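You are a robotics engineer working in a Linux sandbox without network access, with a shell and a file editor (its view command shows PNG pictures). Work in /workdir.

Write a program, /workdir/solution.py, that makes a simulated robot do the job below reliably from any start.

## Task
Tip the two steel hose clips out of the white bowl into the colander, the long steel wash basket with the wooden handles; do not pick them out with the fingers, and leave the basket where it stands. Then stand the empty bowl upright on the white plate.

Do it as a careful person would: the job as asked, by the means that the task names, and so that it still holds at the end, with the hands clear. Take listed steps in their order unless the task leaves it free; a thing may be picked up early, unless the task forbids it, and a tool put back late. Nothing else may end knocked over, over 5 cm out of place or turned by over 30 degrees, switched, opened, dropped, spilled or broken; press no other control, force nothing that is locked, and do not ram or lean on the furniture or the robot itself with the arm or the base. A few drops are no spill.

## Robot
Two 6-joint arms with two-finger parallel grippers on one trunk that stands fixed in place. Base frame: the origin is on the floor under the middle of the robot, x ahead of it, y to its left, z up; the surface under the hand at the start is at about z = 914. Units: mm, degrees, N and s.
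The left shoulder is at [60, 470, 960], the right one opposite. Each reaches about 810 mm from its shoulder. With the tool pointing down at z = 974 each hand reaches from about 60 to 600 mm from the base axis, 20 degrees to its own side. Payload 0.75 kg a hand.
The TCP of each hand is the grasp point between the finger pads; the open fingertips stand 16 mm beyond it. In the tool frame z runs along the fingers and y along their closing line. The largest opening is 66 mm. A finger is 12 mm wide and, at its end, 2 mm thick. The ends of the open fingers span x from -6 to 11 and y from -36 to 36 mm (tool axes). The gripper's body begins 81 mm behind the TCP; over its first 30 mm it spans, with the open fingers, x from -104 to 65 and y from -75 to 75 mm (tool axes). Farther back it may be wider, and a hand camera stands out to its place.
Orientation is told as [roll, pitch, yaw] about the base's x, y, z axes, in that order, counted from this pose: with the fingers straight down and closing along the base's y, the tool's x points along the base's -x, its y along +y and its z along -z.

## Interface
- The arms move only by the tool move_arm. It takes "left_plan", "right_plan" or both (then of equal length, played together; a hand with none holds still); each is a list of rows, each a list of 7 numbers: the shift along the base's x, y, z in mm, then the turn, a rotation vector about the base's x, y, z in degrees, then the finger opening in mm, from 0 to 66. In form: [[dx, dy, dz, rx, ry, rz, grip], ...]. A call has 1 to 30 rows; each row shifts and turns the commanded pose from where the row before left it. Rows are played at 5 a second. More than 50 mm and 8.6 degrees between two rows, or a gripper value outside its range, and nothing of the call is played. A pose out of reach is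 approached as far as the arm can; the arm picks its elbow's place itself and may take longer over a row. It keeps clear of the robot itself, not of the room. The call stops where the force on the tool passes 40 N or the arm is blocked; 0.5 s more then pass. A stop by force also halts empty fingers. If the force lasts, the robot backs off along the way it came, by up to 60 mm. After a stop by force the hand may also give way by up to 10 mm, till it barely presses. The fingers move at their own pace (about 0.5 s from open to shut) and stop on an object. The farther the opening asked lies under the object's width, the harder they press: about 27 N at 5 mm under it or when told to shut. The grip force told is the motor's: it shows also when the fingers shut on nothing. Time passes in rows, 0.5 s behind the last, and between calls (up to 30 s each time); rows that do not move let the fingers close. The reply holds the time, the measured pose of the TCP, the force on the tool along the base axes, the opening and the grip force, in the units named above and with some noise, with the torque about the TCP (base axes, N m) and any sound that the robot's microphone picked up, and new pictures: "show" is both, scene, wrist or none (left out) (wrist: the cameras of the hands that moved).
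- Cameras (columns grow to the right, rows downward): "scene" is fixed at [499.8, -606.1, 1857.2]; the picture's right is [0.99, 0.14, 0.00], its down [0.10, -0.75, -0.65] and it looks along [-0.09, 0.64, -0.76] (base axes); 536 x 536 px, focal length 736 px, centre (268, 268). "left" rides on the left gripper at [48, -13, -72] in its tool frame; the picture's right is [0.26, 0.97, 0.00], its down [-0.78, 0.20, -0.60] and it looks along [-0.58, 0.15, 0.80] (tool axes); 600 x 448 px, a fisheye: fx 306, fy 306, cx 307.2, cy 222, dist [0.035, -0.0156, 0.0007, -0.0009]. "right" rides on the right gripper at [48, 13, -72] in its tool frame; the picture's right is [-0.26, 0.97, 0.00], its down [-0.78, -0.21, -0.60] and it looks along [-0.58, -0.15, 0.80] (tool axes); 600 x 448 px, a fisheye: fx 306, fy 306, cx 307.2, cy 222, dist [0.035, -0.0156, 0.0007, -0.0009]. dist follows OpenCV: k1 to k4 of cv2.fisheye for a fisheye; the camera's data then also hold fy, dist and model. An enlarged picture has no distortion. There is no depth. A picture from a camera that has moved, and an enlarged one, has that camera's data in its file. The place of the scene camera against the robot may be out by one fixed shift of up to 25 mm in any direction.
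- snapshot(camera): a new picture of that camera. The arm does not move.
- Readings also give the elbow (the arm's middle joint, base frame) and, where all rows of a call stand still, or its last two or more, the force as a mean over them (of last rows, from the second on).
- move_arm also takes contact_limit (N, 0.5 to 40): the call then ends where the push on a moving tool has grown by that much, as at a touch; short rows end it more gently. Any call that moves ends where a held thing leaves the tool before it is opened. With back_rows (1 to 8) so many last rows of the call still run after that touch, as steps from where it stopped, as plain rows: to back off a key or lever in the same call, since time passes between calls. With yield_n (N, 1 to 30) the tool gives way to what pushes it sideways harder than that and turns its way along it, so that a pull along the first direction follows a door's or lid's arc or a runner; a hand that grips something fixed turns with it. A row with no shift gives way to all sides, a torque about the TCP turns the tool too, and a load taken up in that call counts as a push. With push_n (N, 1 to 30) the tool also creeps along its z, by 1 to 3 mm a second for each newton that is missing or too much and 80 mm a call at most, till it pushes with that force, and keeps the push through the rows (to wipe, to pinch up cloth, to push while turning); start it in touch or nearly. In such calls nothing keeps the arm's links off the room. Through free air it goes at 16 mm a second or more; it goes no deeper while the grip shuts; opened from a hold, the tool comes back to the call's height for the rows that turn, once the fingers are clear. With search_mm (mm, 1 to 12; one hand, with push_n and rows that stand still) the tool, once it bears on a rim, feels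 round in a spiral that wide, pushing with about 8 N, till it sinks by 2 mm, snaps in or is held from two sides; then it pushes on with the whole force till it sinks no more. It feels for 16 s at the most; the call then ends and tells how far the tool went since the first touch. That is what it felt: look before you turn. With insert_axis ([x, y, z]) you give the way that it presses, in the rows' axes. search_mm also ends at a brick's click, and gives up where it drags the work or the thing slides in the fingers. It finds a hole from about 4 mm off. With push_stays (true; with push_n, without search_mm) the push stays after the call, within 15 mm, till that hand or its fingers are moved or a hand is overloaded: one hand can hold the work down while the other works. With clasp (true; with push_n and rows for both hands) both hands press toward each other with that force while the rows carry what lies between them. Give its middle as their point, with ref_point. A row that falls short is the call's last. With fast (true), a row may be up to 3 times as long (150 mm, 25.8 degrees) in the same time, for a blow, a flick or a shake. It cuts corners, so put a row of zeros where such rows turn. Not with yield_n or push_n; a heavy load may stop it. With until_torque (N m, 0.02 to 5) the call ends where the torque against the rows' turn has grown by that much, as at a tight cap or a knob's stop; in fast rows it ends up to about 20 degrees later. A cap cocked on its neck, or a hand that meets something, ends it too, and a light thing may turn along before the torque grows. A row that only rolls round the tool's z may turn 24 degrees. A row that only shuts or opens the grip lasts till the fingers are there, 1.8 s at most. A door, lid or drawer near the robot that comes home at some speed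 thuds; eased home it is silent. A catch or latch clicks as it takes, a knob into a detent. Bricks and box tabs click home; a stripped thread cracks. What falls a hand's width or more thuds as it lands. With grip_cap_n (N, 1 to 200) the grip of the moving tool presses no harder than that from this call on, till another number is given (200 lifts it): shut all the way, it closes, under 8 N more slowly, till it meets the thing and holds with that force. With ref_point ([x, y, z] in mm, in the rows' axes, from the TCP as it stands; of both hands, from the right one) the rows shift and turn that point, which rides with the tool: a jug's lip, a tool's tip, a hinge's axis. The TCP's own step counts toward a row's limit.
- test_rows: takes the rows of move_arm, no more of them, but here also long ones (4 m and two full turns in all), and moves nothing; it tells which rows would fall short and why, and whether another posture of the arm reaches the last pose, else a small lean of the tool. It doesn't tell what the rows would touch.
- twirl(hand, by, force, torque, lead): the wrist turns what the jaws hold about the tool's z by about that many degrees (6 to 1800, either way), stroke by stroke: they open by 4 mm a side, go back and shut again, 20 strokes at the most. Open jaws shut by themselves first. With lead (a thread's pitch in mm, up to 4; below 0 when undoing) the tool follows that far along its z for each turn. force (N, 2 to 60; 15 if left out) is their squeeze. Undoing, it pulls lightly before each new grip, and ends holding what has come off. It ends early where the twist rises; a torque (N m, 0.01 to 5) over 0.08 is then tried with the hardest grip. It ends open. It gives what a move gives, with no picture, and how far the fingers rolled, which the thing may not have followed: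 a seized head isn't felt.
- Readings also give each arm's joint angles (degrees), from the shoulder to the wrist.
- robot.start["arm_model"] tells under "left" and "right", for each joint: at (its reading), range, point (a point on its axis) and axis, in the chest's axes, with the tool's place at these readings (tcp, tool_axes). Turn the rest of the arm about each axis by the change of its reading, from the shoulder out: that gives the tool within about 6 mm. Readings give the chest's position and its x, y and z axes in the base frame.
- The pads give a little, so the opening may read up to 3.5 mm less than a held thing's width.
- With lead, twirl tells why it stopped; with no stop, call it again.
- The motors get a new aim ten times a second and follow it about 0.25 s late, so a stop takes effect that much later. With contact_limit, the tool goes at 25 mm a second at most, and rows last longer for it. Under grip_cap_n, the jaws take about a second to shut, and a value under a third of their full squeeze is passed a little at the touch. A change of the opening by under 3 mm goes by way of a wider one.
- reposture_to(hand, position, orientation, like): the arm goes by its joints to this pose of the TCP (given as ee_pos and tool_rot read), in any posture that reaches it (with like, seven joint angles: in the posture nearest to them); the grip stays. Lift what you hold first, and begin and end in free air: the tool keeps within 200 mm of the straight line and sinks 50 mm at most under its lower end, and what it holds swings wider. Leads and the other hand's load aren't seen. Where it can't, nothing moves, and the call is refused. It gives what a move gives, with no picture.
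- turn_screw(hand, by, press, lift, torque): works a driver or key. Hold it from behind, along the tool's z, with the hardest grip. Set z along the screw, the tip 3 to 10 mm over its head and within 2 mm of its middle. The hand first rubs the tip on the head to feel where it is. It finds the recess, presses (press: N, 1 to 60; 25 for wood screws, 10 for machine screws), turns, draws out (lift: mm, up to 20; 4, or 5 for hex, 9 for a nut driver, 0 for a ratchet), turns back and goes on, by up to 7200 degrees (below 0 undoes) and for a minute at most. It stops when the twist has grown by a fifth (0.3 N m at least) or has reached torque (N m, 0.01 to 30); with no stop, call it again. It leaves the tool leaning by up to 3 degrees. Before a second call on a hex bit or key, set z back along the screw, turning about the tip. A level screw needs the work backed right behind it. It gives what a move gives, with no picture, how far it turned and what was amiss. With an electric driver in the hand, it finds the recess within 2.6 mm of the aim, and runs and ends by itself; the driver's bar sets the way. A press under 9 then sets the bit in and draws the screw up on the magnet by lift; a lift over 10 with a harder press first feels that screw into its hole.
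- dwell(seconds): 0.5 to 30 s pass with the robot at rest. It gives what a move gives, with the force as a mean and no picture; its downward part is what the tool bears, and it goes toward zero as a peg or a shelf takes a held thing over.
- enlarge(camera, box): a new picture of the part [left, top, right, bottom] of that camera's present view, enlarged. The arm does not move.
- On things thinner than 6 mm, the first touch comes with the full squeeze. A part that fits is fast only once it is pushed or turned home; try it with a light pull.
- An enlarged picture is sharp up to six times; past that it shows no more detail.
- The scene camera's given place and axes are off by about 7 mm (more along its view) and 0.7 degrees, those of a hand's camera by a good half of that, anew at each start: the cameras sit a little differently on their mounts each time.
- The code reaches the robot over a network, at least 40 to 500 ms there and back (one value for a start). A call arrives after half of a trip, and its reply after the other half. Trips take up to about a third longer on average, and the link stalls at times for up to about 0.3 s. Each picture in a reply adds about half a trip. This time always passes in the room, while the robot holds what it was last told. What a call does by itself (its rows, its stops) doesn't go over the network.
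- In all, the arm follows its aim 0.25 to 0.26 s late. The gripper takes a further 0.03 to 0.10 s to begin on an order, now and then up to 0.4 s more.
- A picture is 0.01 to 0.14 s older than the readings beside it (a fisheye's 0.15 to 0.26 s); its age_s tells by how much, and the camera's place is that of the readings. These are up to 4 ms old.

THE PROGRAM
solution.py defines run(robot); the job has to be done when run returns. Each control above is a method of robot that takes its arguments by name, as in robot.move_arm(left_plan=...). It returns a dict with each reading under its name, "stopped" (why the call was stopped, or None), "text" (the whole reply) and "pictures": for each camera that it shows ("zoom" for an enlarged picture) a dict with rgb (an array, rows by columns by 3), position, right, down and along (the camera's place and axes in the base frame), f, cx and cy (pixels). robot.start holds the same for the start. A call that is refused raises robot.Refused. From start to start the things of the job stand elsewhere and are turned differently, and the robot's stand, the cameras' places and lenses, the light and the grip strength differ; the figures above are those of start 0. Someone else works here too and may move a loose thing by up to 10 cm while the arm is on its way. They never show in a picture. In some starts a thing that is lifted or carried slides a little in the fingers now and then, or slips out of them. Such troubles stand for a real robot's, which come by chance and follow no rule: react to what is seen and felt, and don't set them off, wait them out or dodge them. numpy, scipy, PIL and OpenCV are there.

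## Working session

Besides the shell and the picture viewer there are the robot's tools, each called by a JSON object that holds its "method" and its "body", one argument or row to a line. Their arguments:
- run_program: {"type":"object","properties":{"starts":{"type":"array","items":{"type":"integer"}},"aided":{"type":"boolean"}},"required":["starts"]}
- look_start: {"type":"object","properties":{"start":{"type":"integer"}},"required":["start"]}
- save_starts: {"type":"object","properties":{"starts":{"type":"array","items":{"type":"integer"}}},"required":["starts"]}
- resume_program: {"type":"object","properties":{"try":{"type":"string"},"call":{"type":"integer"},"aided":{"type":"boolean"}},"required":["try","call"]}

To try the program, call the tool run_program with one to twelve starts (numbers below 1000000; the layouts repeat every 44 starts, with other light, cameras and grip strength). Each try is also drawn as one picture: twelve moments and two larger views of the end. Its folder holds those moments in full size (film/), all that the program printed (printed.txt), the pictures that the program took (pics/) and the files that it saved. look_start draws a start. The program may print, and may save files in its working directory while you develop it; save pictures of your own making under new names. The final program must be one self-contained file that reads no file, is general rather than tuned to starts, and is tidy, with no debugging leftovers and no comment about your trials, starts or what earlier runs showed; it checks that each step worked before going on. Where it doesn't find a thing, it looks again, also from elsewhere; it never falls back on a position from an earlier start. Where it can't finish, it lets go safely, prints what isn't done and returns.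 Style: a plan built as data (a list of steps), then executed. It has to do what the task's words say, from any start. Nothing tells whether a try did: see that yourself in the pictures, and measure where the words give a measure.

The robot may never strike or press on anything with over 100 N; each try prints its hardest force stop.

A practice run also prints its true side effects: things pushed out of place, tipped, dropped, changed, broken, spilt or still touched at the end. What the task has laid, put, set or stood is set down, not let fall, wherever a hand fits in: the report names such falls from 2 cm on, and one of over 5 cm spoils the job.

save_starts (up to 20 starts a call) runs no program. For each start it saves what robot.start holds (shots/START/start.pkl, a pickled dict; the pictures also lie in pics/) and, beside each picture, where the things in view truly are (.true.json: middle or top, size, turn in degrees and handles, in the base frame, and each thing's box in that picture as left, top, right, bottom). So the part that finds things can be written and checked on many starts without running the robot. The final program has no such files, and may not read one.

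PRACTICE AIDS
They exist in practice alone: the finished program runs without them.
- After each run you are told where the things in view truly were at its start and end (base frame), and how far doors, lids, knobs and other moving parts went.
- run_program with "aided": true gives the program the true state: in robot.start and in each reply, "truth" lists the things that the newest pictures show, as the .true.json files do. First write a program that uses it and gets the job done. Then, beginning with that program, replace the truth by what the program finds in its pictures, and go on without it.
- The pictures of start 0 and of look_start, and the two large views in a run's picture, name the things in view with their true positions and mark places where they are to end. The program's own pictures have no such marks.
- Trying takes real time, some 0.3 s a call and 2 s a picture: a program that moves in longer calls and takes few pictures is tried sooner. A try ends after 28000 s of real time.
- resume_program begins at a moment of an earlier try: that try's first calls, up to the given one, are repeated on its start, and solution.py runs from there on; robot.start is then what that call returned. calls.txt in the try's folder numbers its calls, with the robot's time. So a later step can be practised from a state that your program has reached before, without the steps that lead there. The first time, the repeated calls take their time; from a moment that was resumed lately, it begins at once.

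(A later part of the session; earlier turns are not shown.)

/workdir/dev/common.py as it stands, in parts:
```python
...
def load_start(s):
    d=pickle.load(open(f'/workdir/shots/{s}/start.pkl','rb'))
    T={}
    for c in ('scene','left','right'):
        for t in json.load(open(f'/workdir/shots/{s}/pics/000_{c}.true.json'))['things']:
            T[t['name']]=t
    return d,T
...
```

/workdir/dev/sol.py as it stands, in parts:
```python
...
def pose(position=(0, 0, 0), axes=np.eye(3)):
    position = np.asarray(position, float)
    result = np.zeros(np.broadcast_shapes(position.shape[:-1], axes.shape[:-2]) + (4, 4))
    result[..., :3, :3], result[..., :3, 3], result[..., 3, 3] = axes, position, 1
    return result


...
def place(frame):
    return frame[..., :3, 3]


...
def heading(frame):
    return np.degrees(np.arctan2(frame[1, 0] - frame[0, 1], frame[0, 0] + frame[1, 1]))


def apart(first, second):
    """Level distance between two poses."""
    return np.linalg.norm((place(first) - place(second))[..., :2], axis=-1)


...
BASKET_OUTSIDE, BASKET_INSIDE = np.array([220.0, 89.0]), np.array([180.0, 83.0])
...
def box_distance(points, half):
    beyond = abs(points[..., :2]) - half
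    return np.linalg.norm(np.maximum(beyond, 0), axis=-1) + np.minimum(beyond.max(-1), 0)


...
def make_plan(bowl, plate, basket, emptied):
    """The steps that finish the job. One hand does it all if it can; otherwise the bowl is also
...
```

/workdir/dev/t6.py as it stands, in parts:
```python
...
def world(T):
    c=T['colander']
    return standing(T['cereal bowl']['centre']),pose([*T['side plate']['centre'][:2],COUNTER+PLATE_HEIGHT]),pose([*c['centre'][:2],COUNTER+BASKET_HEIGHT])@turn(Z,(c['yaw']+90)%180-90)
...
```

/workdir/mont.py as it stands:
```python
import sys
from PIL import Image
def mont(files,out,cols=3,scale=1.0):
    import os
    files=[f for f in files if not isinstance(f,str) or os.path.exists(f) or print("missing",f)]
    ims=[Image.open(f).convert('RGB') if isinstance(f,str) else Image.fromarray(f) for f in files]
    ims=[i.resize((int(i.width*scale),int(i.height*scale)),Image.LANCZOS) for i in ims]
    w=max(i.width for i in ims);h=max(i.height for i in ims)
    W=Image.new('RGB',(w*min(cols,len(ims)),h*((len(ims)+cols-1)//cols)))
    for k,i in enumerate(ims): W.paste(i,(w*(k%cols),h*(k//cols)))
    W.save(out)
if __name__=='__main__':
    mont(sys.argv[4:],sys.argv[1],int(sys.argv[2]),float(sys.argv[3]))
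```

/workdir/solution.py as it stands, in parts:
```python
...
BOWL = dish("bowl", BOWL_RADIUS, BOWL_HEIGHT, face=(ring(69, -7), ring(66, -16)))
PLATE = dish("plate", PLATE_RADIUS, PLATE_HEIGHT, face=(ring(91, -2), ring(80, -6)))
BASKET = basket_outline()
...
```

```bash
cd /workdir && cat dev/t6.py dev/common.py dev/drop.py build.sh
```

```text
from common import *
from sol import *
import time
def world(T):
    c=T['colander']
    return standing(T['cereal bowl']['centre']),pose([*T['side plate']['centre'][:2],COUNTER+PLATE_HEIGHT]),pose([*c['centre'][:2],COUNTER+BASKET_HEIGHT])@turn(Z,(c['yaw']+90)%180-90)
def show(b,p,k):
    try: plan=make_plan(b,p,k,False)
    except Setback as e: return 'NONE'
    o='';cur=b
    for st in plan:
        h=st.arguments[0]
        f=lambda t:'%.0f/%.0f/%.0f/%.0f'%tuple(posture(h,t)[:4])
        if st.action=='grasp': held=np.linalg.inv(grip(*st.arguments));o+=f' | {h[0]}{st.arguments[1]} '+f(best_stance(h,held,cur,k)[1])
        if st.action=='pour':
            c,P=best_pour(h,held,k);q=posture(h,np.array([tipped(P,t)@np.linalg.inv(held) for t in range(0,106,5)]))
            out=np.cross(P.axis,Z);d=(np.linalg.inv(k)@P.level)[:3,:3]@out
            o+=' POUR c%.1f at %s lip %.0f dir %.0f d %.0f spin %.0f'%(c,place(np.linalg.inv(k)@P.level)[:2].round(),np.degrees(np.arctan2(out[1],out[0]))%360,np.degrees(np.arctan2(d[1],d[0])),q.stretch.max(),q.spin.min())
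        if st.action=='stand_on_counter': cur=st.arguments[1];o+=f' ->{place(cur)[:2].round()}'
        if st.action=='stand_on_plate': o+=' plate '+f(best_stance(h,held,standing(place(p),6),k)[1])
    return o
if __name__=='__main__':
  t0=time.time()
  for s in range(20):
    d,T=load_start(s);print(s,show(*world(T)))
  print(time.time()-t0)
import json,pickle,os
import numpy as np, cv2
from PIL import Image
def load_start(s):
    d=pickle.load(open(f'/workdir/shots/{s}/start.pkl','rb'))
    T={}
    for c in ('scene','left','right'):
        for t in json.load(open(f'/workdir/shots/{s}/pics/000_{c}.true.json'))['things']:
            T[t['name']]=t
    return d,T
def load_pic(path):
    p=json.load(open(path[:-4]+'.json'))
    p={k:(np.array(v) if isinstance(v,list) else v) for k,v in p.items()}
    p['rgb']=np.array(Image.open(path).convert('RGB'))
    return p
def project(p,P):
    d=(np.asarray(P,float)-p['position'])@np.array([p['right'],p['down'],p['along']]).T
    if 'dist' in p:
        r=np.hypot(d[...,0],d[...,1]);t=np.arctan2(r,d[...,2]);k=p['dist']
        s=t*(1+k[0]*t**2+k[1]*t**4+k[2]*t**6+k[3]*t**8)/np.maximum(r,1e-9)
    else: s=1/d[...,2]
    return np.stack([p['cx']+p['f']*s*d[...,0]-.5,p['cy']+p['f']*s*d[...,1]-.5],-1)
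def topview(p,z,x0,x1,y0,y1,st):
    X,Y=np.meshgrid(np.arange(x0,x1,st),np.arange(y0,y1,st))
    uv=project(p,np.stack([X,Y,np.full(X.shape,z)],-1)).astype(np.float32)
    return cv2.remap(p['rgb'],uv[...,0],uv[...,1],cv2.INTER_LINEAR)
import sys; sys.path.insert(0,'/workdir')
from mont import mont
np.set_printoptions(precision=2,suppress=True,linewidth=200)
def draw(view,thing,frame,im=None,k=1,col=(0,255,0)):
    import sol
    if im is None: im=cv2.resize(np.array(view.picture['rgb']),None,fx=k,fy=k,interpolation=cv2.INTER_CUBIC)
    P=sol.carried(frame,thing.points)
    for uv,s in zip(view.pixels(P),view.shows(P)):
        if abs(uv).max()<5000: cv2.circle(im,tuple(int(x) for x in np.rint(((uv+.5)*k-.5)*16)),16,col if s else (255,0,0),-1,cv2.LINE_AA,4)
    return im
def tool_of(d,h):
    import sol
    return sol.pose(d[h+'_ee_pos'],sol.Rotation.from_euler('xyz',d[h+'_tool_rot'],degrees=True).as_matrix())@sol.FINGERS_DOWN
def blockers(d):
    import sol
    return np.vstack([sol.arm_balls(h,tool_of(d,h),d[h+'_opening']) for h in sol.SIDE])
def wrist_view(path,opening):
    import sol
    p=load_pic(path);h='left' if 'left' in path else 'right';s=sol.SIDE[h]
    CAM=sol.pose([48,-13*s,-72],sol.Rotation.from_matrix(np.array([[.256*s,.967,0],[-.78,.205*s,-.595],[-.575,.152*s,.803]]).T).as_matrix())
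    tool=sol.pose(p['position'],np.array([p['right'],p['down'],p['along']]).T)@np.linalg.inv(CAM)
    v=sol.View(p,sol.arm_balls(h,tool,opening),tool=tool);f=os.path.dirname(path)+f'/000_{h}.png'
    if f!=path:
        if f not in _M: w=wrist_view(f,66);_M[f]=sol.mount_error(w.picture,w.tool)
        v.eye+=tool[:3,:3]@_M[f]
    return v
_M={}
def shade(v,im):
    U,V=np.meshgrid(np.arange(-1.1,1.1,.03),np.arange(-.8,.8,.03));t=np.hypot(U,V)+1e-9
    P=v.eye+300*np.stack([U/t*np.sin(t),V/t*np.sin(t),np.cos(t)],-1).reshape(-1,3)@v.axes
    for uv in v.pixels(P[v.covers(P)&~v.shows(P)]): cv2.circle(im,tuple(int(x) for x in uv),1,(0,128,255),-1)
    return im


# ---- development: rehearse a drop on the way to the basket
_run2 = run
def run(robot):
    seed = int(np.asarray(robot.start['pictures']['scene']['position']).sum() * 10)
    part = np.random.default_rng(seed).choice([0.35, 0.5, 0.65, 0.8, 1.0])
    carry0 = Job.carry; done = []
    def carry(self, hand, tool):
        if done: return carry0(self, hand, tool)
        done.append(1); arm = self.arms[hand]
        path = carry_path(hand, arm.aim, tool, self.held, self.eyes.places[BASKET])
        arm.move(path[:int(part * len(path))], STEADY)
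        arm.set_grip(40); arm.move([pose(30 * Z) @ arm.aim]); arm.set_grip(SHUT)
        print('dropped at', part)
        raise Setback('rehearsed drop')
    Job.carry = carry
    _run2(robot)
#!/bin/bash
# usage: build.sh [dev|final]
cd /workdir; python - <<'P'
import glob
open('dev/sol.py','w').write("\n\n\n".join(open(f).read().strip("\n") for f in sorted(glob.glob('src/[0-9]*.py')))+"\n")
P
[ "$1" = dev ] && cat dev/sol.py dev/tail.py > solution.py
[ "$1" = final ] && cp dev/sol.py solution.py
true
```

```bash
cd /workdir/dev && cat > t30.py <<'E'
from t6 import *
rng=np.random.default_rng(1); res={}
for s in range(20):
    d,T=load_start(s); W=world(T)
    for which in range(3):
        n=0
        while n<4:
            a=rng.uniform(0,2*np.pi); r=rng.uniform(50,100); sh=np.array([r*np.cos(a),r*np.sin(a),0])
            w=list(W); w[which]=pose(sh)@w[which]; b,p,k=w
            if apart(b,p)<180 or box_distance(place(np.linalg.inv(k)@b),BASKET_OUTSIDE)<85 or box_distance(place(np.linalg.inv(k)@p),BASKET_OUTSIDE)<105: continue
            n+=1
            try: plan=make_plan(b,p,k,False); r=sum(st.action=='grasp' for st in plan)
            except Setback: r=0; print(s,which,sh[:2].round(),place(b)[:2].round(),place(p)[:2].round(),place(k)[:2].round(),round(heading(k)),'gap %.0f'%(box_distance(place(np.linalg.inv(k)@b),BASKET_OUTSIDE)-74.5))
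            res.setdefault(which,[]).append(r)
for w in res: print(w,np.bincount(res[w]))
E
time python t30.py; python t6.py
```

```text
Still running in the background as job /tmp/bash_jobs.1000/646d20471bef (pid 6415).
```

```bash
cat /tmp/bash_jobs.1000/646d20471bef/stdout; kill -- -$(cat /tmp/bash_jobs.1000/646d20471bef/pid); cd /workdir/dev; timeout 200 python t6.py | cut -c1-200
```

```text
0  | l25 447/-35/38/-68 POUR c2.1 at [-100.    0.] lip 225 dir 27 d 559 spin -128 plate 332/-42/69/-14
1  | r35 566/1/37/-134 POUR c1.8 at [-55.  14.] lip 155 dir -67 d 485 spin -139 ->[527.  49.] | l25 477/-25/35/-87 plate 383/-43/41/-53
2  | l25 447/-35/38/-68 POUR c2.7 at [-100.    0.] lip 235 dir 30 d 567 spin -115 plate 317/-41/71/-10
3  | l25 389/-43/40/-53 POUR c1.7 at [-100.    0.] lip 225 dir 26 d 548 spin -128 plate 321/-40/73/-8
4  | l25 389/-43/40/-53 POUR c1.2 at [-100.    0.] lip 225 dir 20 d 523 spin -121 plate 315/-41/72/-9
5  | l25 398/-41/38/-57 POUR c2.2 at [-100.    0.] lip 225 dir 31 d 560 spin -128 plate 320/-42/69/-13
6  | l25 413/-39/38/-62 POUR c1.8 at [-100.    0.] lip 225 dir 25 d 552 spin -129 plate 314/-39/75/-5
7  | l25 389/-43/40/-53 POUR c1.5 at [-100.    0.] lip 225 dir 14 d 551 spin -134 plate 311/-40/73/-8
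8  | l25 362/-44/39/-51 POUR c1.3 at [-100.    0.] lip 225 dir 19 d 531 spin -123 plate 295/-36/79/0
9  | l25 389/-43/40/-53 POUR c1.2 at [-100.    0.] lip 225 dir 20 d 523 spin -121 plate 307/-39/75/-5
10  | l25 362/-44/39/-51 POUR c1.3 at [-100.    0.] lip 225 dir 13 d 542 spin -129 plate 286/-35/81/2
11  | r25 505/-4/34/-119 POUR c1.7 at [ 0. 14.] lip 145 dir -59 d 445 spin -140 ->[440.  52.] | l25 425/-38/38/-64 plate 337/-45/62/-21
12  | l25 413/-39/38/-62 POUR c1.8 at [-100.    0.] lip 225 dir 25 d 552 spin -129 plate 324/-40/73/-8
13  | l25 389/-43/40/-53 POUR c1.6 at [-100.    0.] lip 225 dir 23 d 549 spin -129 plate 323/-40/73/-8
14  | l25 413/-39/38/-62 POUR c4.5 at [-100.   14.] lip 235 dir 30 d 566 spin -113 plate 324/-43/67/-15
15  | l25 423/-40/40/-59 POUR c4.5 at [-100.    0.] lip 235 dir 37 d 572 spin -119 plate 342/-43/67/-16
16  | l25 389/-43/40/-53 POUR c1.6 at [-100.    0.] lip 225 dir 22 d 546 spin -127 plate 321/-40/74/-7
17  | r15 530/16/47/-142 POUR c1.6 at [-80.  14.] lip 135 dir -40 d 468 spin -130 ->[465.  18.] | l25 458/-30/36/-77 plate 344/-46/57/-28
18  | l25 413/-39/38/-62 POUR c1.8 at [-100.    0.] lip 225 dir 25 d 552 spin -129 plate 327/-43/67/-16
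19  | l25 389/-43/40/-53 POUR c1.2 at [-100.    0.] lip 225 dir 19 d 520 spin -120 plate 297/-37/79/-1
121.22671246528625
```

```bash
cd /workdir/dev && sed -i 's/while n<4:/while n<2:/' t30.py && OMP_NUM_THREADS=1 timeout 570 python -u t30.py
```

```text
(no output)
```

```bash
cd /workdir/dev && sed -i 's/while n<2:/while n<3:/; s/^for s in range(20):/for s in range(20):\n    print("start",s,{w:np.bincount(res[w]) for w in res})/' t30.py && (OMP_NUM_THREADS=1 nohup python -u t30.py > t30.out 2>&1 &) ; sleep 120; cat t30.out
```

```text
start 0 {}
start 1 {0: array([0, 3]), 1: array([0, 3]), 2: array([0, 3])}
start 2 {0: array([0, 3, 2, 1]), 1: array([0, 3, 3]), 2: array([0, 3, 2, 1])}
```

View /workdir/runs/016_start149/film.png

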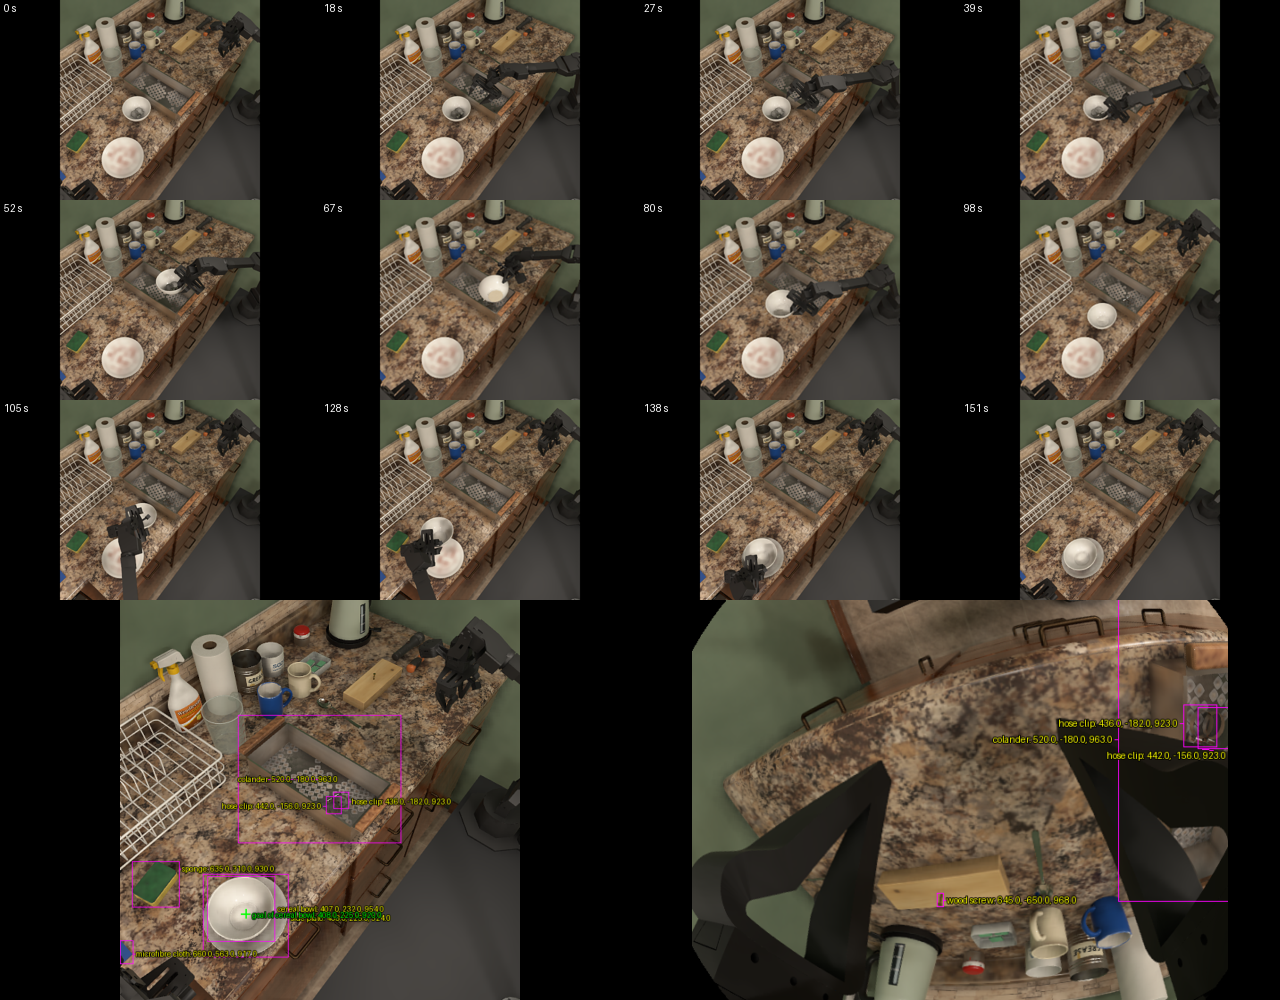

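```bash
cd /workdir && cat > dev/moved.py <<'E'


# ---- development: rehearse a moved thing by falsifying its remembered place
_run3 = run
def run(robot):
    seed = int(np.asarray(robot.start['pictures']['scene']['position']).sum() * 10)
    rng = np.random.default_rng(seed)
    def shift():
        a = rng.uniform(0, 2 * np.pi); return rng.uniform(45, 100) * np.array([np.cos(a), np.sin(a), 0])
    def hook(name, thing):
        f = getattr(Job, name); done = []
        def g(self, *a):
            if not done:
                done.append(1); P = self.eyes.places
                for _ in range(100):
                    s = shift(); Q = dict(P); Q[thing] = pose(s) @ P[thing]
                    gap = lambda t: box_distance(place(np.linalg.inv(Q[BASKET]) @ Q[t]), BASKET_OUTSIDE)
                    if thing is PLATE or gap(BOWL) > 80: break
                P[thing] = Q[thing]; print('falsified', thing.name, 'before', name, s[:2].round())
            return f(self, *a)
        setattr(Job, name, g)
    hook(rng.choice(['calibrate', 'grasp']), BOWL); hook('pour', BASKET); hook('stand_on_plate', PLATE)
    _run3(robot)
E
./build.sh dev && cat dev/moved.py >> solution.py
```

```text
(no output)
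```

{"method": "run_program", "body": {
  "starts": [181,182,183,184,193,190],
  "aided": true
}}

```text
start 181: the program ran to its end; ended at 174 s after 97 calls; force stops 0; side effects: none; picture: runs/017_start181/film.png
truly, at the start (base frame, mm): cereal bowl middle [520.0, 200.0, 948.0], turned -90.0 degrees; colander middle [528.0, -57.0, 963.0], turned 179.0 degrees; hose clip middle [518.0, 187.0, 930.0], turned -89.0 degrees; hose clip middle [522.0, 213.0, 930.0], turned -89.0 degrees; plate top [415.0, 417.0, 920.0], turned 174.0 degrees; side plate middle [415.0, 417.0, 924.0], turned 174.0 degrees; wood screw middle [645.0, -450.0, 968.0], slid to 0.0 (shut 0.0, open 24.0); sponge middle [635.0, 510.0, 930.0]; timber cleat middle [645.0, -450.0, 933.0], turned -90.0 degrees; cross screwdriver middle [595.0, -700.0, 929.0], turned -86.0 degrees
truly, at the end (base frame, mm): cereal bowl middle [413.0, 420.0, 954.0], turned -89.0 degrees; colander middle [528.0, -57.0, 963.0], turned 179.0 degrees; hose clip middle [497.0, -46.0, 923.0], turned 3.0 degrees; hose clip middle [471.0, -52.0, 923.0], turned 3.0 degrees; plate top [415.0, 417.0, 920.0], turned 174.0 degrees; side plate middle [415.0, 417.0, 924.0], turned 174.0 degrees; wood screw middle [645.0, -450.0, 968.0], slid to 0.0 (shut 0.0, open 24.0); sponge middle [635.0, 510.0, 930.0]; timber cleat middle [645.0, -450.0, 933.0], turned -90.0 degrees; cross screwdriver middle [595.0, -700.0, 929.0], turned -86.0 degrees
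truly, parts that move: wood screw slides from 0 (shut) to 24 (open) mm: 0 at the start, 0 to 0 on the way, 0 at the end; cloth drawer slides from 0 (shut) to 380 (open) mm: 0 at the start, 0 to 0 on the way, 0 at the end; tool drawer slides from 0 (shut) to 380 (open) mm: 0 at the start, 0 to 0 on the way, 0 at the end; dishwasher start button slides from 0 (shut) to 3 (open) mm: -0 at the start, -0 to -0 on the way, -0 at the end
falsified bowl before grasp [-69.  44.]
Setback: the bowl has moved.
falsified basket before pour [-21. -77.]
Setback: the left hand cannot tip the bowl over the basket.
falsified plate before stand_on_plate [-64. -43.]
Done.

start 182: the program ran to its end; ended at 148 s after 85 calls; force stops 0; side effects: none; picture: runs/017_start182/film.png
truly, at the start (base frame, mm): cereal bowl middle [470.0, 100.0, 948.0], turned -90.0 degrees; colander middle [470.0, -80.0, 963.0], turned 0.0 degrees; hose clip middle [468.0, 87.0, 930.0], turned -89.0 degrees; hose clip middle [472.0, 113.0, 930.0], turned -89.0 degrees; plate top [363.0, 353.0, 920.0], turned 164.0 degrees; side plate middle [363.0, 353.0, 924.0], turned 164.0 degrees; wood screw middle [595.0, -550.0, 968.0], slid to 0.0 (shut 0.0, open 24.0); sponge middle [585.0, 410.0, 930.0]; timber cleat middle [595.0, -550.0, 933.0], turned -90.0 degrees; spoon middle [605.0, -365.0, 923.0], turned -2.0 degrees; microfibre cloth middle [610.0, 663.0, 917.0], its own corners [[498.0, 775.0, 917.0], [497.0, 552.0, 917.0], [721.0, 550.0, 918.0], [723.0, 775.0, 918.0]], 100% lying open
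truly, at the end (base frame, mm): cereal bowl middle [357.0, 353.0, 954.0], turned -96.0 degrees; colander middle [470.0, -80.0, 963.0], turned 0.0 degrees; hose clip middle [406.0, -82.0, 923.0], turned -60.0 degrees; hose clip middle [389.0, -62.0, 923.0], turned -60.0 degrees; plate top [363.0, 353.0, 920.0], turned 164.0 degrees; side plate middle [363.0, 353.0, 924.0], turned 164.0 degrees; wood screw middle [595.0, -550.0, 968.0], slid to 0.0 (shut 0.0, open 24.0); sponge middle [585.0, 410.0, 930.0]; timber cleat middle [595.0, -550.0, 933.0], turned -90.0 degrees; spoon middle [605.0, -365.0, 923.0], turned -2.0 degrees; microfibre cloth middle [610.0, 663.0, 917.0], its own corners [[498.0, 775.0, 917.0], [497.0, 552.0, 917.0], [721.0, 550.0, 918.0], [723.0, 775.0, 918.0]], 100% lying open
truly, parts that move: wood screw slides from 0 (shut) to 24 (open) mm: 0 at the start, 0 to 0 on the way, 0 at the end; cloth drawer slides from 0 (shut) to 380 (open) mm: 0 at the start, 0 to 0 on the way, 0 at the end; tool drawer slides from 0 (shut) to 380 (open) mm: 0 at the start, 0 to 0 on the way, 0 at the end; dishwasher start button slides from 0 (shut) to 3 (open) mm: -0 at the start, -0 to -0 on the way, -0 at the end
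falsified bowl before calibrate [83. 20.]
falsified basket before pour [ 88. -16.]
Setback: the left hand cannot tip the bowl over the basket.
falsified plate before stand_on_plate [ 43. -20.]
Done.

start 183: the program ran to its end; ended at 196 s after 96 calls; force stops 0; side effects: none; picture: runs/017_start183/film.png
truly, at the start (base frame, mm): cereal bowl middle [470.0, 150.0, 948.0], turned -90.0 degrees; colander middle [435.0, -76.0, 963.0], turned 11.0 degrees; hose clip middle [468.0, 137.0, 930.0], turned -89.0 degrees; hose clip middle [472.0, 163.0, 930.0], turned -89.0 degrees; plate top [382.0, 387.0, 920.0], turned 85.0 degrees; side plate middle [382.0, 387.0, 924.0], turned 85.0 degrees; wood screw middle [595.0, -500.0, 968.0], slid to 0.0 (shut 0.0, open 24.0); sponge middle [585.0, 460.0, 930.0]; timber cleat middle [595.0, -500.0, 933.0], turned -90.0 degrees; cross screwdriver middle [545.0, -750.0, 929.0], turned -86.0 degrees; spoon middle [605.0, -315.0, 923.0], turned -2.0 degrees
truly, at the end (base frame, mm): cereal bowl middle [382.0, 390.0, 954.0], turned -86.0 degrees; colander middle [435.0, -76.0, 963.0], turned 11.0 degrees; hose clip middle [424.0, -66.0, 923.0], turned -10.0 degrees; hose clip middle [397.0, -66.0, 923.0], turned -10.0 degrees; plate top [382.0, 387.0, 920.0], turned 85.0 degrees; side plate middle [382.0, 387.0, 924.0], turned 85.0 degrees; wood screw middle [595.0, -500.0, 968.0], slid to 0.0 (shut 0.0, open 24.0); sponge middle [585.0, 460.0, 930.0]; timber cleat middle [595.0, -500.0, 933.0], turned -90.0 degrees; cross screwdriver middle [545.0, -750.0, 929.0], turned -86.0 degrees; spoon middle [605.0, -315.0, 923.0], turned -2.0 degrees
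truly, parts that move: wood screw slides from 0 (shut) to 24 (open) mm: 0 at the start, 0 to 0 on the way, 0 at the end; cloth drawer slides from 0 (shut) to 380 (open) mm: 0 at the start, 0 to 0 on the way, 0 at the end; tool drawer slides from 0 (shut) to 380 (open) mm: 0 at the start, 0 to 0 on the way, 0 at the end
falsified bowl before grasp [-51. -45.]
Setback: the bowl has moved.
falsified basket before pour [ 72. -25.]
Setback: the left hand cannot tip the bowl over the basket.
falsified plate before stand_on_plate [-32.  36.]
Done.

start 184: the program ran to its end; ended at 162 s after 77 calls; force stops 0; side effects: none; picture: runs/017_start184/film.png
truly, at the start (base frame, mm): cereal bowl middle [470.0, 200.0, 948.0], turned -90.0 degrees; colander middle [445.0, -61.0, 963.0], turned -179.0 degrees; hose clip middle [468.0, 187.0, 930.0], turned -89.0 degrees; hose clip middle [472.0, 213.0, 930.0], turned -89.0 degrees; plate top [344.0, 505.0, 920.0], turned 104.0 degrees; side plate middle [344.0, 505.0, 924.0], turned 104.0 degrees; wood screw middle [595.0, -450.0, 968.0], slid to 0.0 (shut 0.0, open 24.0); sponge middle [585.0, 510.0, 930.0]; timber cleat middle [595.0, -450.0, 933.0], turned -90.0 degrees; cross screwdriver middle [545.0, -700.0, 929.0], turned -86.0 degrees; cloth drawer middle [462.0, 354.0, 759.0], slid to 0.0 (shut 0.0, open 380.0)
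truly, at the end (base frame, mm): cereal bowl middle [337.0, 500.0, 954.0], turned -90.0 degrees; colander middle [445.0, -61.0, 963.0], turned -179.0 degrees; hose clip middle [389.0, -61.0, 923.0], turned 6.0 degrees; hose clip middle [364.0, -68.0, 923.0], turned 6.0 degrees; plate top [344.0, 505.0, 920.0], turned 104.0 degrees; side plate middle [344.0, 505.0, 924.0], turned 104.0 degrees; wood screw middle [595.0, -450.0, 968.0], slid to 0.0 (shut 0.0, open 24.0); sponge middle [585.0, 510.0, 930.0]; timber cleat middle [595.0, -450.0, 933.0], turned -90.0 degrees; cross screwdriver middle [545.0, -700.0, 929.0], turned -86.0 degrees; cloth drawer middle [462.0, 354.0, 759.0], slid to 0.0 (shut 0.0, open 380.0)
truly, parts that move: wood screw slides from 0 (shut) to 24 (open) mm: 0 at the start, 0 to 0 on the way, 0 at the end; cloth drawer slides from 0 (shut) to 380 (open) mm: 0 at the start, 0 to 0 on the way, 0 at the end; tool drawer slides from 0 (shut) to 380 (open) mm: 0 at the start, 0 to 0 on the way, 0 at the end; dishwasher start button slides from 0 (shut) to 3 (open) mm: -0 at the start, -0 to -0 on the way, -0 at the end
falsified bowl before grasp [-40.  26.]
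Setback: the bowl has moved.
falsified basket before pour [-48.  46.]
falsified plate before stand_on_plate [-42.  78.]
Done.

start 193: the program ran to its end; ended at 211 s after 117 calls; force stops 0; side effects: none; picture: runs/017_start193/film.png
truly, at the start (base frame, mm): cereal bowl middle [520.0, 0.0, 948.0], turned -90.0 degrees; colander middle [520.0, -180.0, 963.0], turned 0.0 degrees; hose clip middle [518.0, -13.0, 930.0], turned -89.0 degrees; hose clip middle [522.0, 13.0, 930.0], turned -89.0 degrees; plate top [408.0, 225.0, 920.0], turned -156.0 degrees; side plate middle [408.0, 225.0, 924.0], turned -156.0 degrees; wood screw middle [645.0, -650.0, 968.0], slid to 0.0 (shut 0.0, open 24.0); sponge middle [635.0, 310.0, 930.0]; microfibre cloth middle [660.0, 563.0, 917.0], its own corners [[548.0, 675.0, 917.0], [547.0, 452.0, 917.0], [771.0, 450.0, 918.0], [773.0, 675.0, 918.0]], 100% lying open; timber cleat middle [645.0, -650.0, 933.0], turned -90.0 degrees
truly, at the end (base frame, mm): cereal bowl middle [409.0, 230.0, 954.0], turned -55.0 degrees; colander middle [519.0, -185.0, 963.0], turned 1.0 degrees; hose clip middle [425.0, -217.0, 923.0], turned -141.0 degrees; hose clip middle [443.0, -197.0, 923.0], turned -141.0 degrees; plate top [408.0, 225.0, 920.0], turned -156.0 degrees; side plate middle [408.0, 225.0, 924.0], turned -156.0 degrees; sponge middle [635.0, 310.0, 930.0]; microfibre cloth middle [660.0, 563.0, 917.0], its own corners [[548.0, 675.0, 917.0], [547.0, 452.0, 917.0], [771.0, 450.0, 918.0], [773.0, 675.0, 918.0]], 100% lying open; wood screw middle [645.0, -650.0, 968.0], slid to 0.0 (shut 0.0, open 24.0)
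truly, parts that move: wood screw slides from 0 (shut) to 24 (open) mm: 0 at the start, 0 to 0 on the way, 0 at the end; cloth drawer slides from 0 (shut) to 380 (open) mm: 0 at the start, 0 to 0 on the way, 0 at the end; tool drawer slides from 0 (shut) to 380 (open) mm: 0 at the start, 0 to 0 on the way, 0 at the end
falsified bowl before grasp [35. 65.]
Setback: the right hand cannot hold the bowl upright at that place.
Setback: the fingers have no firm hold on the bowl.
Setback: the bowl slipped out of the fingers.
falsified basket before pour [ -4. -63.]
falsified plate before stand_on_plate [-52. -14.]
Done.

start 190: the program ran to its end; ended at 214 s after 99 calls; force stops 0; side effects: none; picture: runs/017_start190/film.png
truly, at the start (base frame, mm): cereal bowl middle [470.0, 100.0, 948.0], turned -90.0 degrees; colander middle [432.0, -156.0, 963.0], turned -10.0 degrees; hose clip middle [468.0, 87.0, 930.0], turned -89.0 degrees; hose clip middle [472.0, 113.0, 930.0], turned -89.0 degrees; plate top [407.0, 342.0, 920.0], turned -80.0 degrees; side plate middle [407.0, 342.0, 924.0], turned -80.0 degrees; wood screw middle [595.0, -550.0, 968.0], slid to 0.0 (shut 0.0, open 24.0); sponge middle [585.0, 410.0, 930.0]; timber cleat middle [595.0, -550.0, 933.0], turned -90.0 degrees; spoon middle [605.0, -365.0, 923.0], turned -2.0 degrees; microfibre cloth middle [610.0, 663.0, 917.0], its own corners [[498.0, 775.0, 917.0], [497.0, 552.0, 917.0], [721.0, 550.0, 918.0], [723.0, 775.0, 918.0]], 100% lying open
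truly, at the end (base frame, mm): cereal bowl middle [413.0, 336.0, 954.0], turned -81.0 degrees; colander middle [432.0, -156.0, 963.0], turned -10.0 degrees; hose clip middle [360.0, -119.0, 923.0], turned 14.0 degrees; hose clip middle [335.0, -130.0, 923.0], turned 14.0 degrees; plate top [407.0, 342.0, 920.0], turned -80.0 degrees; side plate middle [407.0, 342.0, 924.0], turned -80.0 degrees; wood screw middle [595.0, -550.0, 968.0], slid to 0.0 (shut 0.0, open 24.0); sponge middle [585.0, 410.0, 930.0]; timber cleat middle [595.0, -550.0, 933.0], turned -90.0 degrees; spoon middle [605.0, -365.0, 923.0], turned -2.0 degrees; microfibre cloth middle [610.0, 663.0, 917.0], its own corners [[498.0, 775.0, 917.0], [497.0, 552.0, 917.0], [721.0, 550.0, 918.0], [723.0, 775.0, 918.0]], 100% lying open
truly, parts that move: wood screw slides from 0 (shut) to 24 (open) mm: 0 at the start, 0 to 0 on the way, 0 at the end; cloth drawer slides from 0 (shut) to 380 (open) mm: 0 at the start, 0 to 0 on the way, 0 at the end; tool drawer slides from 0 (shut) to 380 (open) mm: 0 at the start, 0 to 0 on the way, 0 at the end; dishwasher start button slides from 0 (shut) to 3 (open) mm: -0 at the start, -0 to -0 on the way, -0 at the end
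falsified bowl before grasp [81. -7.]
Setback: the bowl has moved.
falsified basket before pour [-58. -66.]
Setback: the left hand cannot tip the bowl over the basket.
falsified plate before stand_on_plate [ 29. -63.]
Done.
```

```bash
cd /workdir && cat dev/t30.out; grep -v "basket scene no\|clutter" runs/017_start193/log.txt | cut -c1-150 | sed -n 18,100p
```

```text
start 0 {}
start 1 {0: array([0, 3]), 1: array([0, 3]), 2: array([0, 3])}
start 2 {0: array([0, 3, 2, 1]), 1: array([0, 3, 3]), 2: array([0, 3, 2, 1])}
start 3 {0: array([0, 6, 2, 1]), 1: array([0, 6, 3]), 2: array([0, 4, 2, 3])}
start 4 {0: array([0, 9, 2, 1]), 1: array([0, 9, 3]), 2: array([0, 7, 2, 3])}
start 5 {0: array([ 0, 12,  2,  1]), 1: array([ 0, 12,  3]), 2: array([ 0, 10,  2,  3])}
start 6 {0: array([ 0, 15,  2,  1]), 1: array([ 0, 15,  3]), 2: array([ 0, 13,  2,  3])}
start 7 {0: array([ 0, 18,  2,  1]), 1: array([ 0, 18,  3]), 2: array([ 0, 16,  2,  3])}
start 8 {0: array([ 0, 21,  2,  1]), 1: array([ 0, 21,  3]), 2: array([ 0, 19,  2,  3])}
start 9 {0: array([ 0, 24,  2,  1]), 1: array([ 0, 24,  3]), 2: array([ 0, 22,  2,  3])}
start 10 {0: array([ 0, 27,  2,  1]), 1: array([ 0, 27,  3]), 2: array([ 0, 25,  2,  3])}
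  see 11 basket scene OK [ 522. -179.  995.] z 2 sl 0 sup 0.54 sh 0.92 True err [2. 1.] yaw -1.1
CALIBRATE 26.5
  mv 12 l [ 438.   55. 1091.] e [-1.  1. -5.] q [ 528.   -8.   57. -111.] F 16 op 65.9 B [520.   0. 948.] 0
  see 13 bowl wrist OK [521.   3. 979.] z -4 sl 1 sup 0.95 sh 0.88 True err [1. 3.]
  see 15 bowl scene OK [522.   2. 981.] z -1 sl 0 sup 0.97 sh 1.00 True err [2. 2.]
PLAN [('grasp', 'right', 15), ('lift', 'right'), ('pour', 'right'), ('stand_on_counter', 'right', array([467.,  22., 981.])), ('release', 'right'), ('
GRASP 40.1
  mv 16 l [ 306.  470. 1152.] e [ 5. -1. -6.] q [466.  -0. 109.   0.] F 9 op 65.9 B [520.   0. 948.] 0
  mv 17 r [ 424.  -22. 1095.] e [-2.  1. -3.] q [ 565.   14.   71. -137.] F 27 op 65.9 B [520.   0. 948.] 0
  mount [ 1. -2.  3.]
  see 18 bowl wrist OK [515.  -3. 980.] z -2 sl 3 sup 0.95 sh 0.93 True err [-5. -3.]
  see 20 bowl scene OK [520.   1. 981.] z -2 sl 0 sup 0.96 sh 0.76 True err [-0.  1.]
  see 21 basket scene OK [ 514. -185.  995.] z 3 sl 0 sup 0.48 sh 1.00 True err [-6. -5.] yaw -0.9
  see 21 basket scene OK [ 480. -182.  995.] z -27 sl 0 sup 0.35 sh 1.00 True err [-40.  -2.] yaw -0.9
  see 21 basket scene OK [ 514. -185.  995.] z 2 sl 0 sup 0.49 sh 1.00 True err [-6. -5.] yaw -0.9
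  mv 22 r [ 435.  -19. 1019.] e [-2.  1. -7.] q [ 534.   12.   56. -139.] F 11 op 65.9 B [520.   0. 948.] 0
  see 23 bowl wrist OK [519.  -5. 984.] z -0 sl 3 sup 0.94 sh 0.64 True err [-1. -5.]
  mv 24 r [436. -24. 980.] e [  1.   1. -14.] q [ 514.   11.   48. -140.] F 20 op 65.9 B [520.   0. 948.] 0
  mv 26 r [454. -13. 972.] e [-2. -3. 16.] q [ 521.   12.   44. -140.] F 20 op 46.0 B [520.   0. 948.] 0
  mv 28 r [455. -13. 967.] e [-1. -3. 10.] q [ 521.   11.   44. -140.] F 1 op 10.9 B [527.  -3. 956.] 8
  held 29 [-8.  3. -8.] [12. -1.] tilt 12
LIFT 63.6
  mv 30 r [ 427.  -20. 1041.] e [  2.   4. -19.] q [ 570.   -1.   75. -135.] F 13 op 2.7 B [501.  -8. 997.] 2
PRINT Setback: the fingers have no firm hold on the bowl.
PUT_ASIDE 66.7
   ! 31 stopped in row 7 (right hand): the held thing left the tool; the commanded pose is now the measured one None
  mv 31 r [ 402.  -55. 1125.] e [ 7.  5. -5.] q [ 574.   -1.   84. -135.] F 13 op 0.0 B [390. -23. 948.] 0
PRINT Setback: the bowl slipped out of the fingers.
  mv 32 r [ 302. -470. 1163.] e [2. 0. 4.] q [475.  -1. 112.   1.] F 8 op 65.9 B [390. -23. 948.] 0
SURVEY 72.9
  see 34 bowl scene OK [386. -24. 981.] z -16 sl 0 sup 0.79 sh 1.00 True err [-4. -1.]
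  see 35 plate scene OK [406. 222. 933.] z 2 sl 0 sup 0.96 sh 1.00 True err [-2. -3.]
  see 35 basket scene OK [ 513. -189.  995.] z 3 sl 0 sup 0.53 sh 0.88 True err [-7. -5.] yaw 0.1
CALIBRATE 72.9
  mv 36 l [ 316.   44. 1090.] e [ 4.  2. -7.] q [ 473.   -9.   51. -111.] F 16 op 65.9 B [390. -23. 948.] 0
  see 37 bowl wrist OK [394. -19. 980.] z -3 sl 1 sup 0.92 sh 0.88 True err [4. 4.]
  see 39 bowl scene OK [385. -25. 981.] z 0 sl 0 sup 0.76 sh 1.00 True err [-5. -2.]
PLAN [('grasp', 'right', 0), ('lift', 'right'), ('pour', 'right'), ('stand_on_counter', 'right', array([429.,  42., 981.])), ('release', 'right'), ('s
GRASP 88.0
  mv 40 l [ 303.  468. 1156.] e [ 2. -3. -2.] q [466.  -0. 109.  -0.] F 14 op 65.9 B [390. -23. 948.] 0
  mv 41 r [ 298.  -49. 1106.] e [-1. -4.  5.] q [ 523.   26.   78. -146.] F 20 op 65.9 B [390. -23. 948.] 0
  see 42 bowl wrist OK [383. -27. 976.] z -8 sl 3 sup 0.95 sh 0.83 True err [-7. -4.]
  see 44 bowl scene OK [394. -19. 981.] z -16 sl 0 sup 0.79 sh 0.97 True err [4. 4.]
  see 45 basket scene OK [ 510. -193.  995.] z 12 sl 0 sup 0.53 sh 1.00 True err [-10.  -9.] yaw 0.1
  see 45 basket scene OK [ 510. -194.  995.] z 12 sl 0 sup 0.54 sh 1.00 True err [-10. -10.] yaw 0.2
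  mv 46 r [ 305.  -49. 1032.] e [-1.  0.  8.] q [ 483.   24.   64. -151.] F 8 op 65.9 B [390. -23. 948.] 0
  see 47 bowl wrist OK [386. -29. 979.] z -6 sl 4 sup 0.93 sh 0.66 True err [-4. -6.]
  mv 48 r [302. -54. 993.] e [-3. -2.  1.] q [ 461.   26.   59. -154.] F 5 op 65.9 B [390. -23. 948.] 0
  mv 50 r [324. -47. 951.] e [-1. -2. -1.] q [ 461.   26.   53. -155.] F 6 op 46.0 B [390. -23. 948.] 0
  mv 52 r [325. -48. 949.] e [-0. -2. -3.] q [ 461.   26.   53. -155.] F 8 op 9.4 B [389. -24. 951.] 5
  held 53 [-4.  1. -3.] [13.  0.] tilt 11
LIFT 111.6
  mv 54 r [ 321.  -28. 1046.] e [-0. -1. -9.] q [ 553.   10.   86. -139.] F 27 op 9.4 B [ 385.  -10. 1029.] 10
  held 55 [-4.  1. -4.] [14.  3.] tilt 5
POUR 114.6
PRINT falsified basket before pour [ -4. -63.]
  mv 56 r [ 361. -230. 1112.] e [  6.   7. -15.] q [ 502.   11.   93. -138.] F 21 op 9.4 B [ 433. -234. 1093.] 7
  held 57 [-0. -7.  6.] [11.  1.] tilt 9
  see 58 basket scene OK [ 510. -200.  995.] z 14 sl 0 sup 0.47 sh 0.81 True err [ -9. -15.] yaw 0.1
  mv 59 r [ 344. -190. 1105.] e [ 2.  2. -8.] q [ 495.   12.   87. -142.] F 4 op 9.4 B [ 418. -187. 1091.] 2
  held 60 [-5. -5.  0.] [16.  3.] tilt 4
  see 61 basket scene OK [ 510. -195.  995.] z 12 sl 0 sup 0.48 sh 0.82 True err [ -9. -10.] yaw 0.6
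  see 61 basket scene OK [ 510. -195.  995.] z 11 sl 0 sup 0.47 sh 0.82 True err [ -9. -10.] yaw 0.7
  mv 62 r [ 346. -199. 1137.] e [ 3. -1. -1.] q [ 505.  -37.   97. -125.] F 4 op 9.4 B [ 395. -177. 1080.] 49
  held 63 None
  tip 45.0 bowl [-124.   10.  117.] outlet [ 63. -78.] clips [-141.    8.  101.] [-123.   28.  104.]
  see 64 basket scene OK [ 512. -195.  995.] z 8 sl 0 sup 0.50 sh 0.64 True err [ -7. -10.] yaw 0.5
  see 64 basket scene OK [ 510. -197.  995.] z 12 sl 0 sup 0.50 sh 0.64 True err [ -9. -12.] yaw 1.3
  mv 65 r [ 370. -228. 1145.] e [ 2. -0. -4.] q [ 450.  -88.  112. -113.] F 5 op 9.4 B [ 373. -162. 1092.] 109
  held 66 [-4. -3. -4.] [13. -2.] tilt 106
  tip 105.0 bowl [-146.   26.  129.] outlet [ 63. -78.] clips [-95. -30. -40.] [-76. -11. -40.]
  mv 67 r [ 342. -194. 1110.] e [  5.   3. -15.] q [ 494.    6.   87. -131.] F 19 op 8.6 B [ 413. -187. 1086.] 9
  held 68 [-1. -1.  2.] [9. 1.] tilt 10
STAND_ON_COUNTER 147.8
  mv 69 r [ 367.  -27. 1064.] e [  2.  -5. -11.] q [ 566.    4.   84. -109.] F 28 op 8.2 B [ 423.   17. 1040.] 6
  held 70 [-0. -2.  6.] [6. 4.] tilt 10
  mv 71 r [380.  -3. 971.] e [ 1. -3. -6.] q [ 540.   10.   66. -115.] F 7 op 8.2 B [437.  42. 953.] 3
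   ! 72 stopped in row 2 (right hand): the force on the tool changed by as much as was asked; the commanded pose now lies on the row's line, as far al
  mv 72 r [380.  -4. 970.] e [ 1. -4. 46.] q [ 539.   10.   66. -115.] F 11 op 8.2 B [437.  41. 951.] 3
   ! 73 stopped in row 3 (right hand): the force on the tool changed by as much as was asked; the commanded pose now lies on the row's line, as far al
  mv 73 r [380.  -3. 968.] e [ 1. -3. 45.] q [ 539.   10.   66. -115.] F 5 op 8.2 B [437.  42. 950.] 3
   ! 74 stopped in row 4 (right hand): the force on the tool changed by as much as was asked; the commanded pose now lies on the row's line, as far al
  mv 74 r [380.  -2. 967.] e [ 2. -2. 44.] q [ 539.   10.   65. -115.] F 11 op 8.2 B [437.  43. 950.] 3
```

```bash
cd /workdir && sed -n 20,34p runs/017_start193/calls.txt | cut -c1-150; ls runs/017_start193/pics/*right.png | head -12;  grep -v "basket scene no\|clutter" runs/016_start149/log.txt | cut -c1-150 | sed -n 9,28p
```

```text
20 54.4 s enlarge
21 54.6 s snapshot
22 57.9 s move_arm
23 58.0 s snapshot
24 59.7 s move_arm
25 59.8 s snapshot
26 61.6 s move_arm
27 61.7 s snapshot
28 63.6 s move_arm
29 63.6 s snapshot
30 66.7 s move_arm
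31 68.8 s move_arm
32 72.9 s move_arm
33 73.0 s snapshot
34 73.3 s enlarge
runs/017_start193/pics/000_right.png
runs/017_start193/pics/022_right.png
runs/017_start193/pics/027_right.png
runs/017_start193/pics/030_right.png
runs/017_start193/pics/032_right.png
runs/017_start193/pics/034_right.png
runs/017_start193/pics/051_right.png
runs/017_start193/pics/056_right.png
runs/017_start193/pics/059_right.png
runs/017_start193/pics/061_right.png
runs/017_start193/pics/063_right.png
runs/017_start193/pics/066_right.png
  see 5 bowl wrist OK [516.  -4. 984.] z 8 sl 4 sup 0.94 sh 0.88 True err [-4. -4.]
  see 7 bowl scene OK [518.  -7. 981.] z -5 sl 0 sup 0.97 sh 1.00 True err [-2. -7.]
PLAN [('grasp', 'right', 15), ('lift', 'right'), ('pour', 'right'), ('stand_on_counter', 'right', array([462.,  15., 981.])), ('release', 'right'), ('
GRASP 17.1
  mv 8 r [ 420.  -32. 1098.] e [-1. -2. -5.] q [ 558.   13.   70. -137.] F 26 op 66.1 B [520.   0. 948.] 0
  see 9 bowl wrist OK [513.  -3. 979.] z -2 sl 3 sup 0.94 sh 0.85 True err [-7. -3.]
  see 11 bowl scene OK [517.  -6. 981.] z 3 sl 0 sup 0.96 sh 0.97 True err [-3. -6.]
  see 12 basket scene OK [ 516. -178.  995.] z -1 sl 0 sup 0.54 sh 0.86 True err [-4.  2.] yaw 0.2
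  see 12 basket scene OK [ 515. -178.  995.] z -4 sl 0 sup 0.54 sh 0.86 True err [-5.  2.] yaw 0.4
  mv 13 r [ 432.  -19. 1025.] e [-3.  1.  1.] q [ 530.   13.   54. -140.] F 8 op 66.1 B [520.   0. 948.] 0
  see 14 bowl wrist OK [519.  -5. 982.] z -1 sl 3 sup 0.93 sh 0.66 True err [-1. -5.]
  mv 15 r [435. -26. 985.] e [-0. -0. -8.] q [ 509.   13.   46. -141.] F 11 op 66.1 B [520.   0. 948.] 0
  mv 17 r [453. -13. 956.] e [-3. -3.  1.] q [ 518.   13.   43. -141.] F 20 op 45.9 B [520.   0. 948.] 0
  mv 19 r [455. -13. 955.] e [-1. -2. -1.] q [ 518.   13.   43. -141.] F 9 op 9.8 B [520.  -4. 952.] 6
  held 20 [ 2.  5. 10.] [1. 4.] tilt 7
LIFT 39.3
  mv 21 r [ 454.    1. 1020.] e [ 2. -2. -7.] q [ 566.   12.   64. -138.] F 31 op 9.8 B [ 520.    5. 1016.] 4
  held 22 [-6.  4. -7.] [14.  6.] tilt 12
POUR 43.1
  mv 23 r [ 350. -151. 1118.] e [  6.   7. -12.] q [ 510.    5.   83. -140.] F 21 op 9.8 B [ 417. -161. 1099.] 11
```

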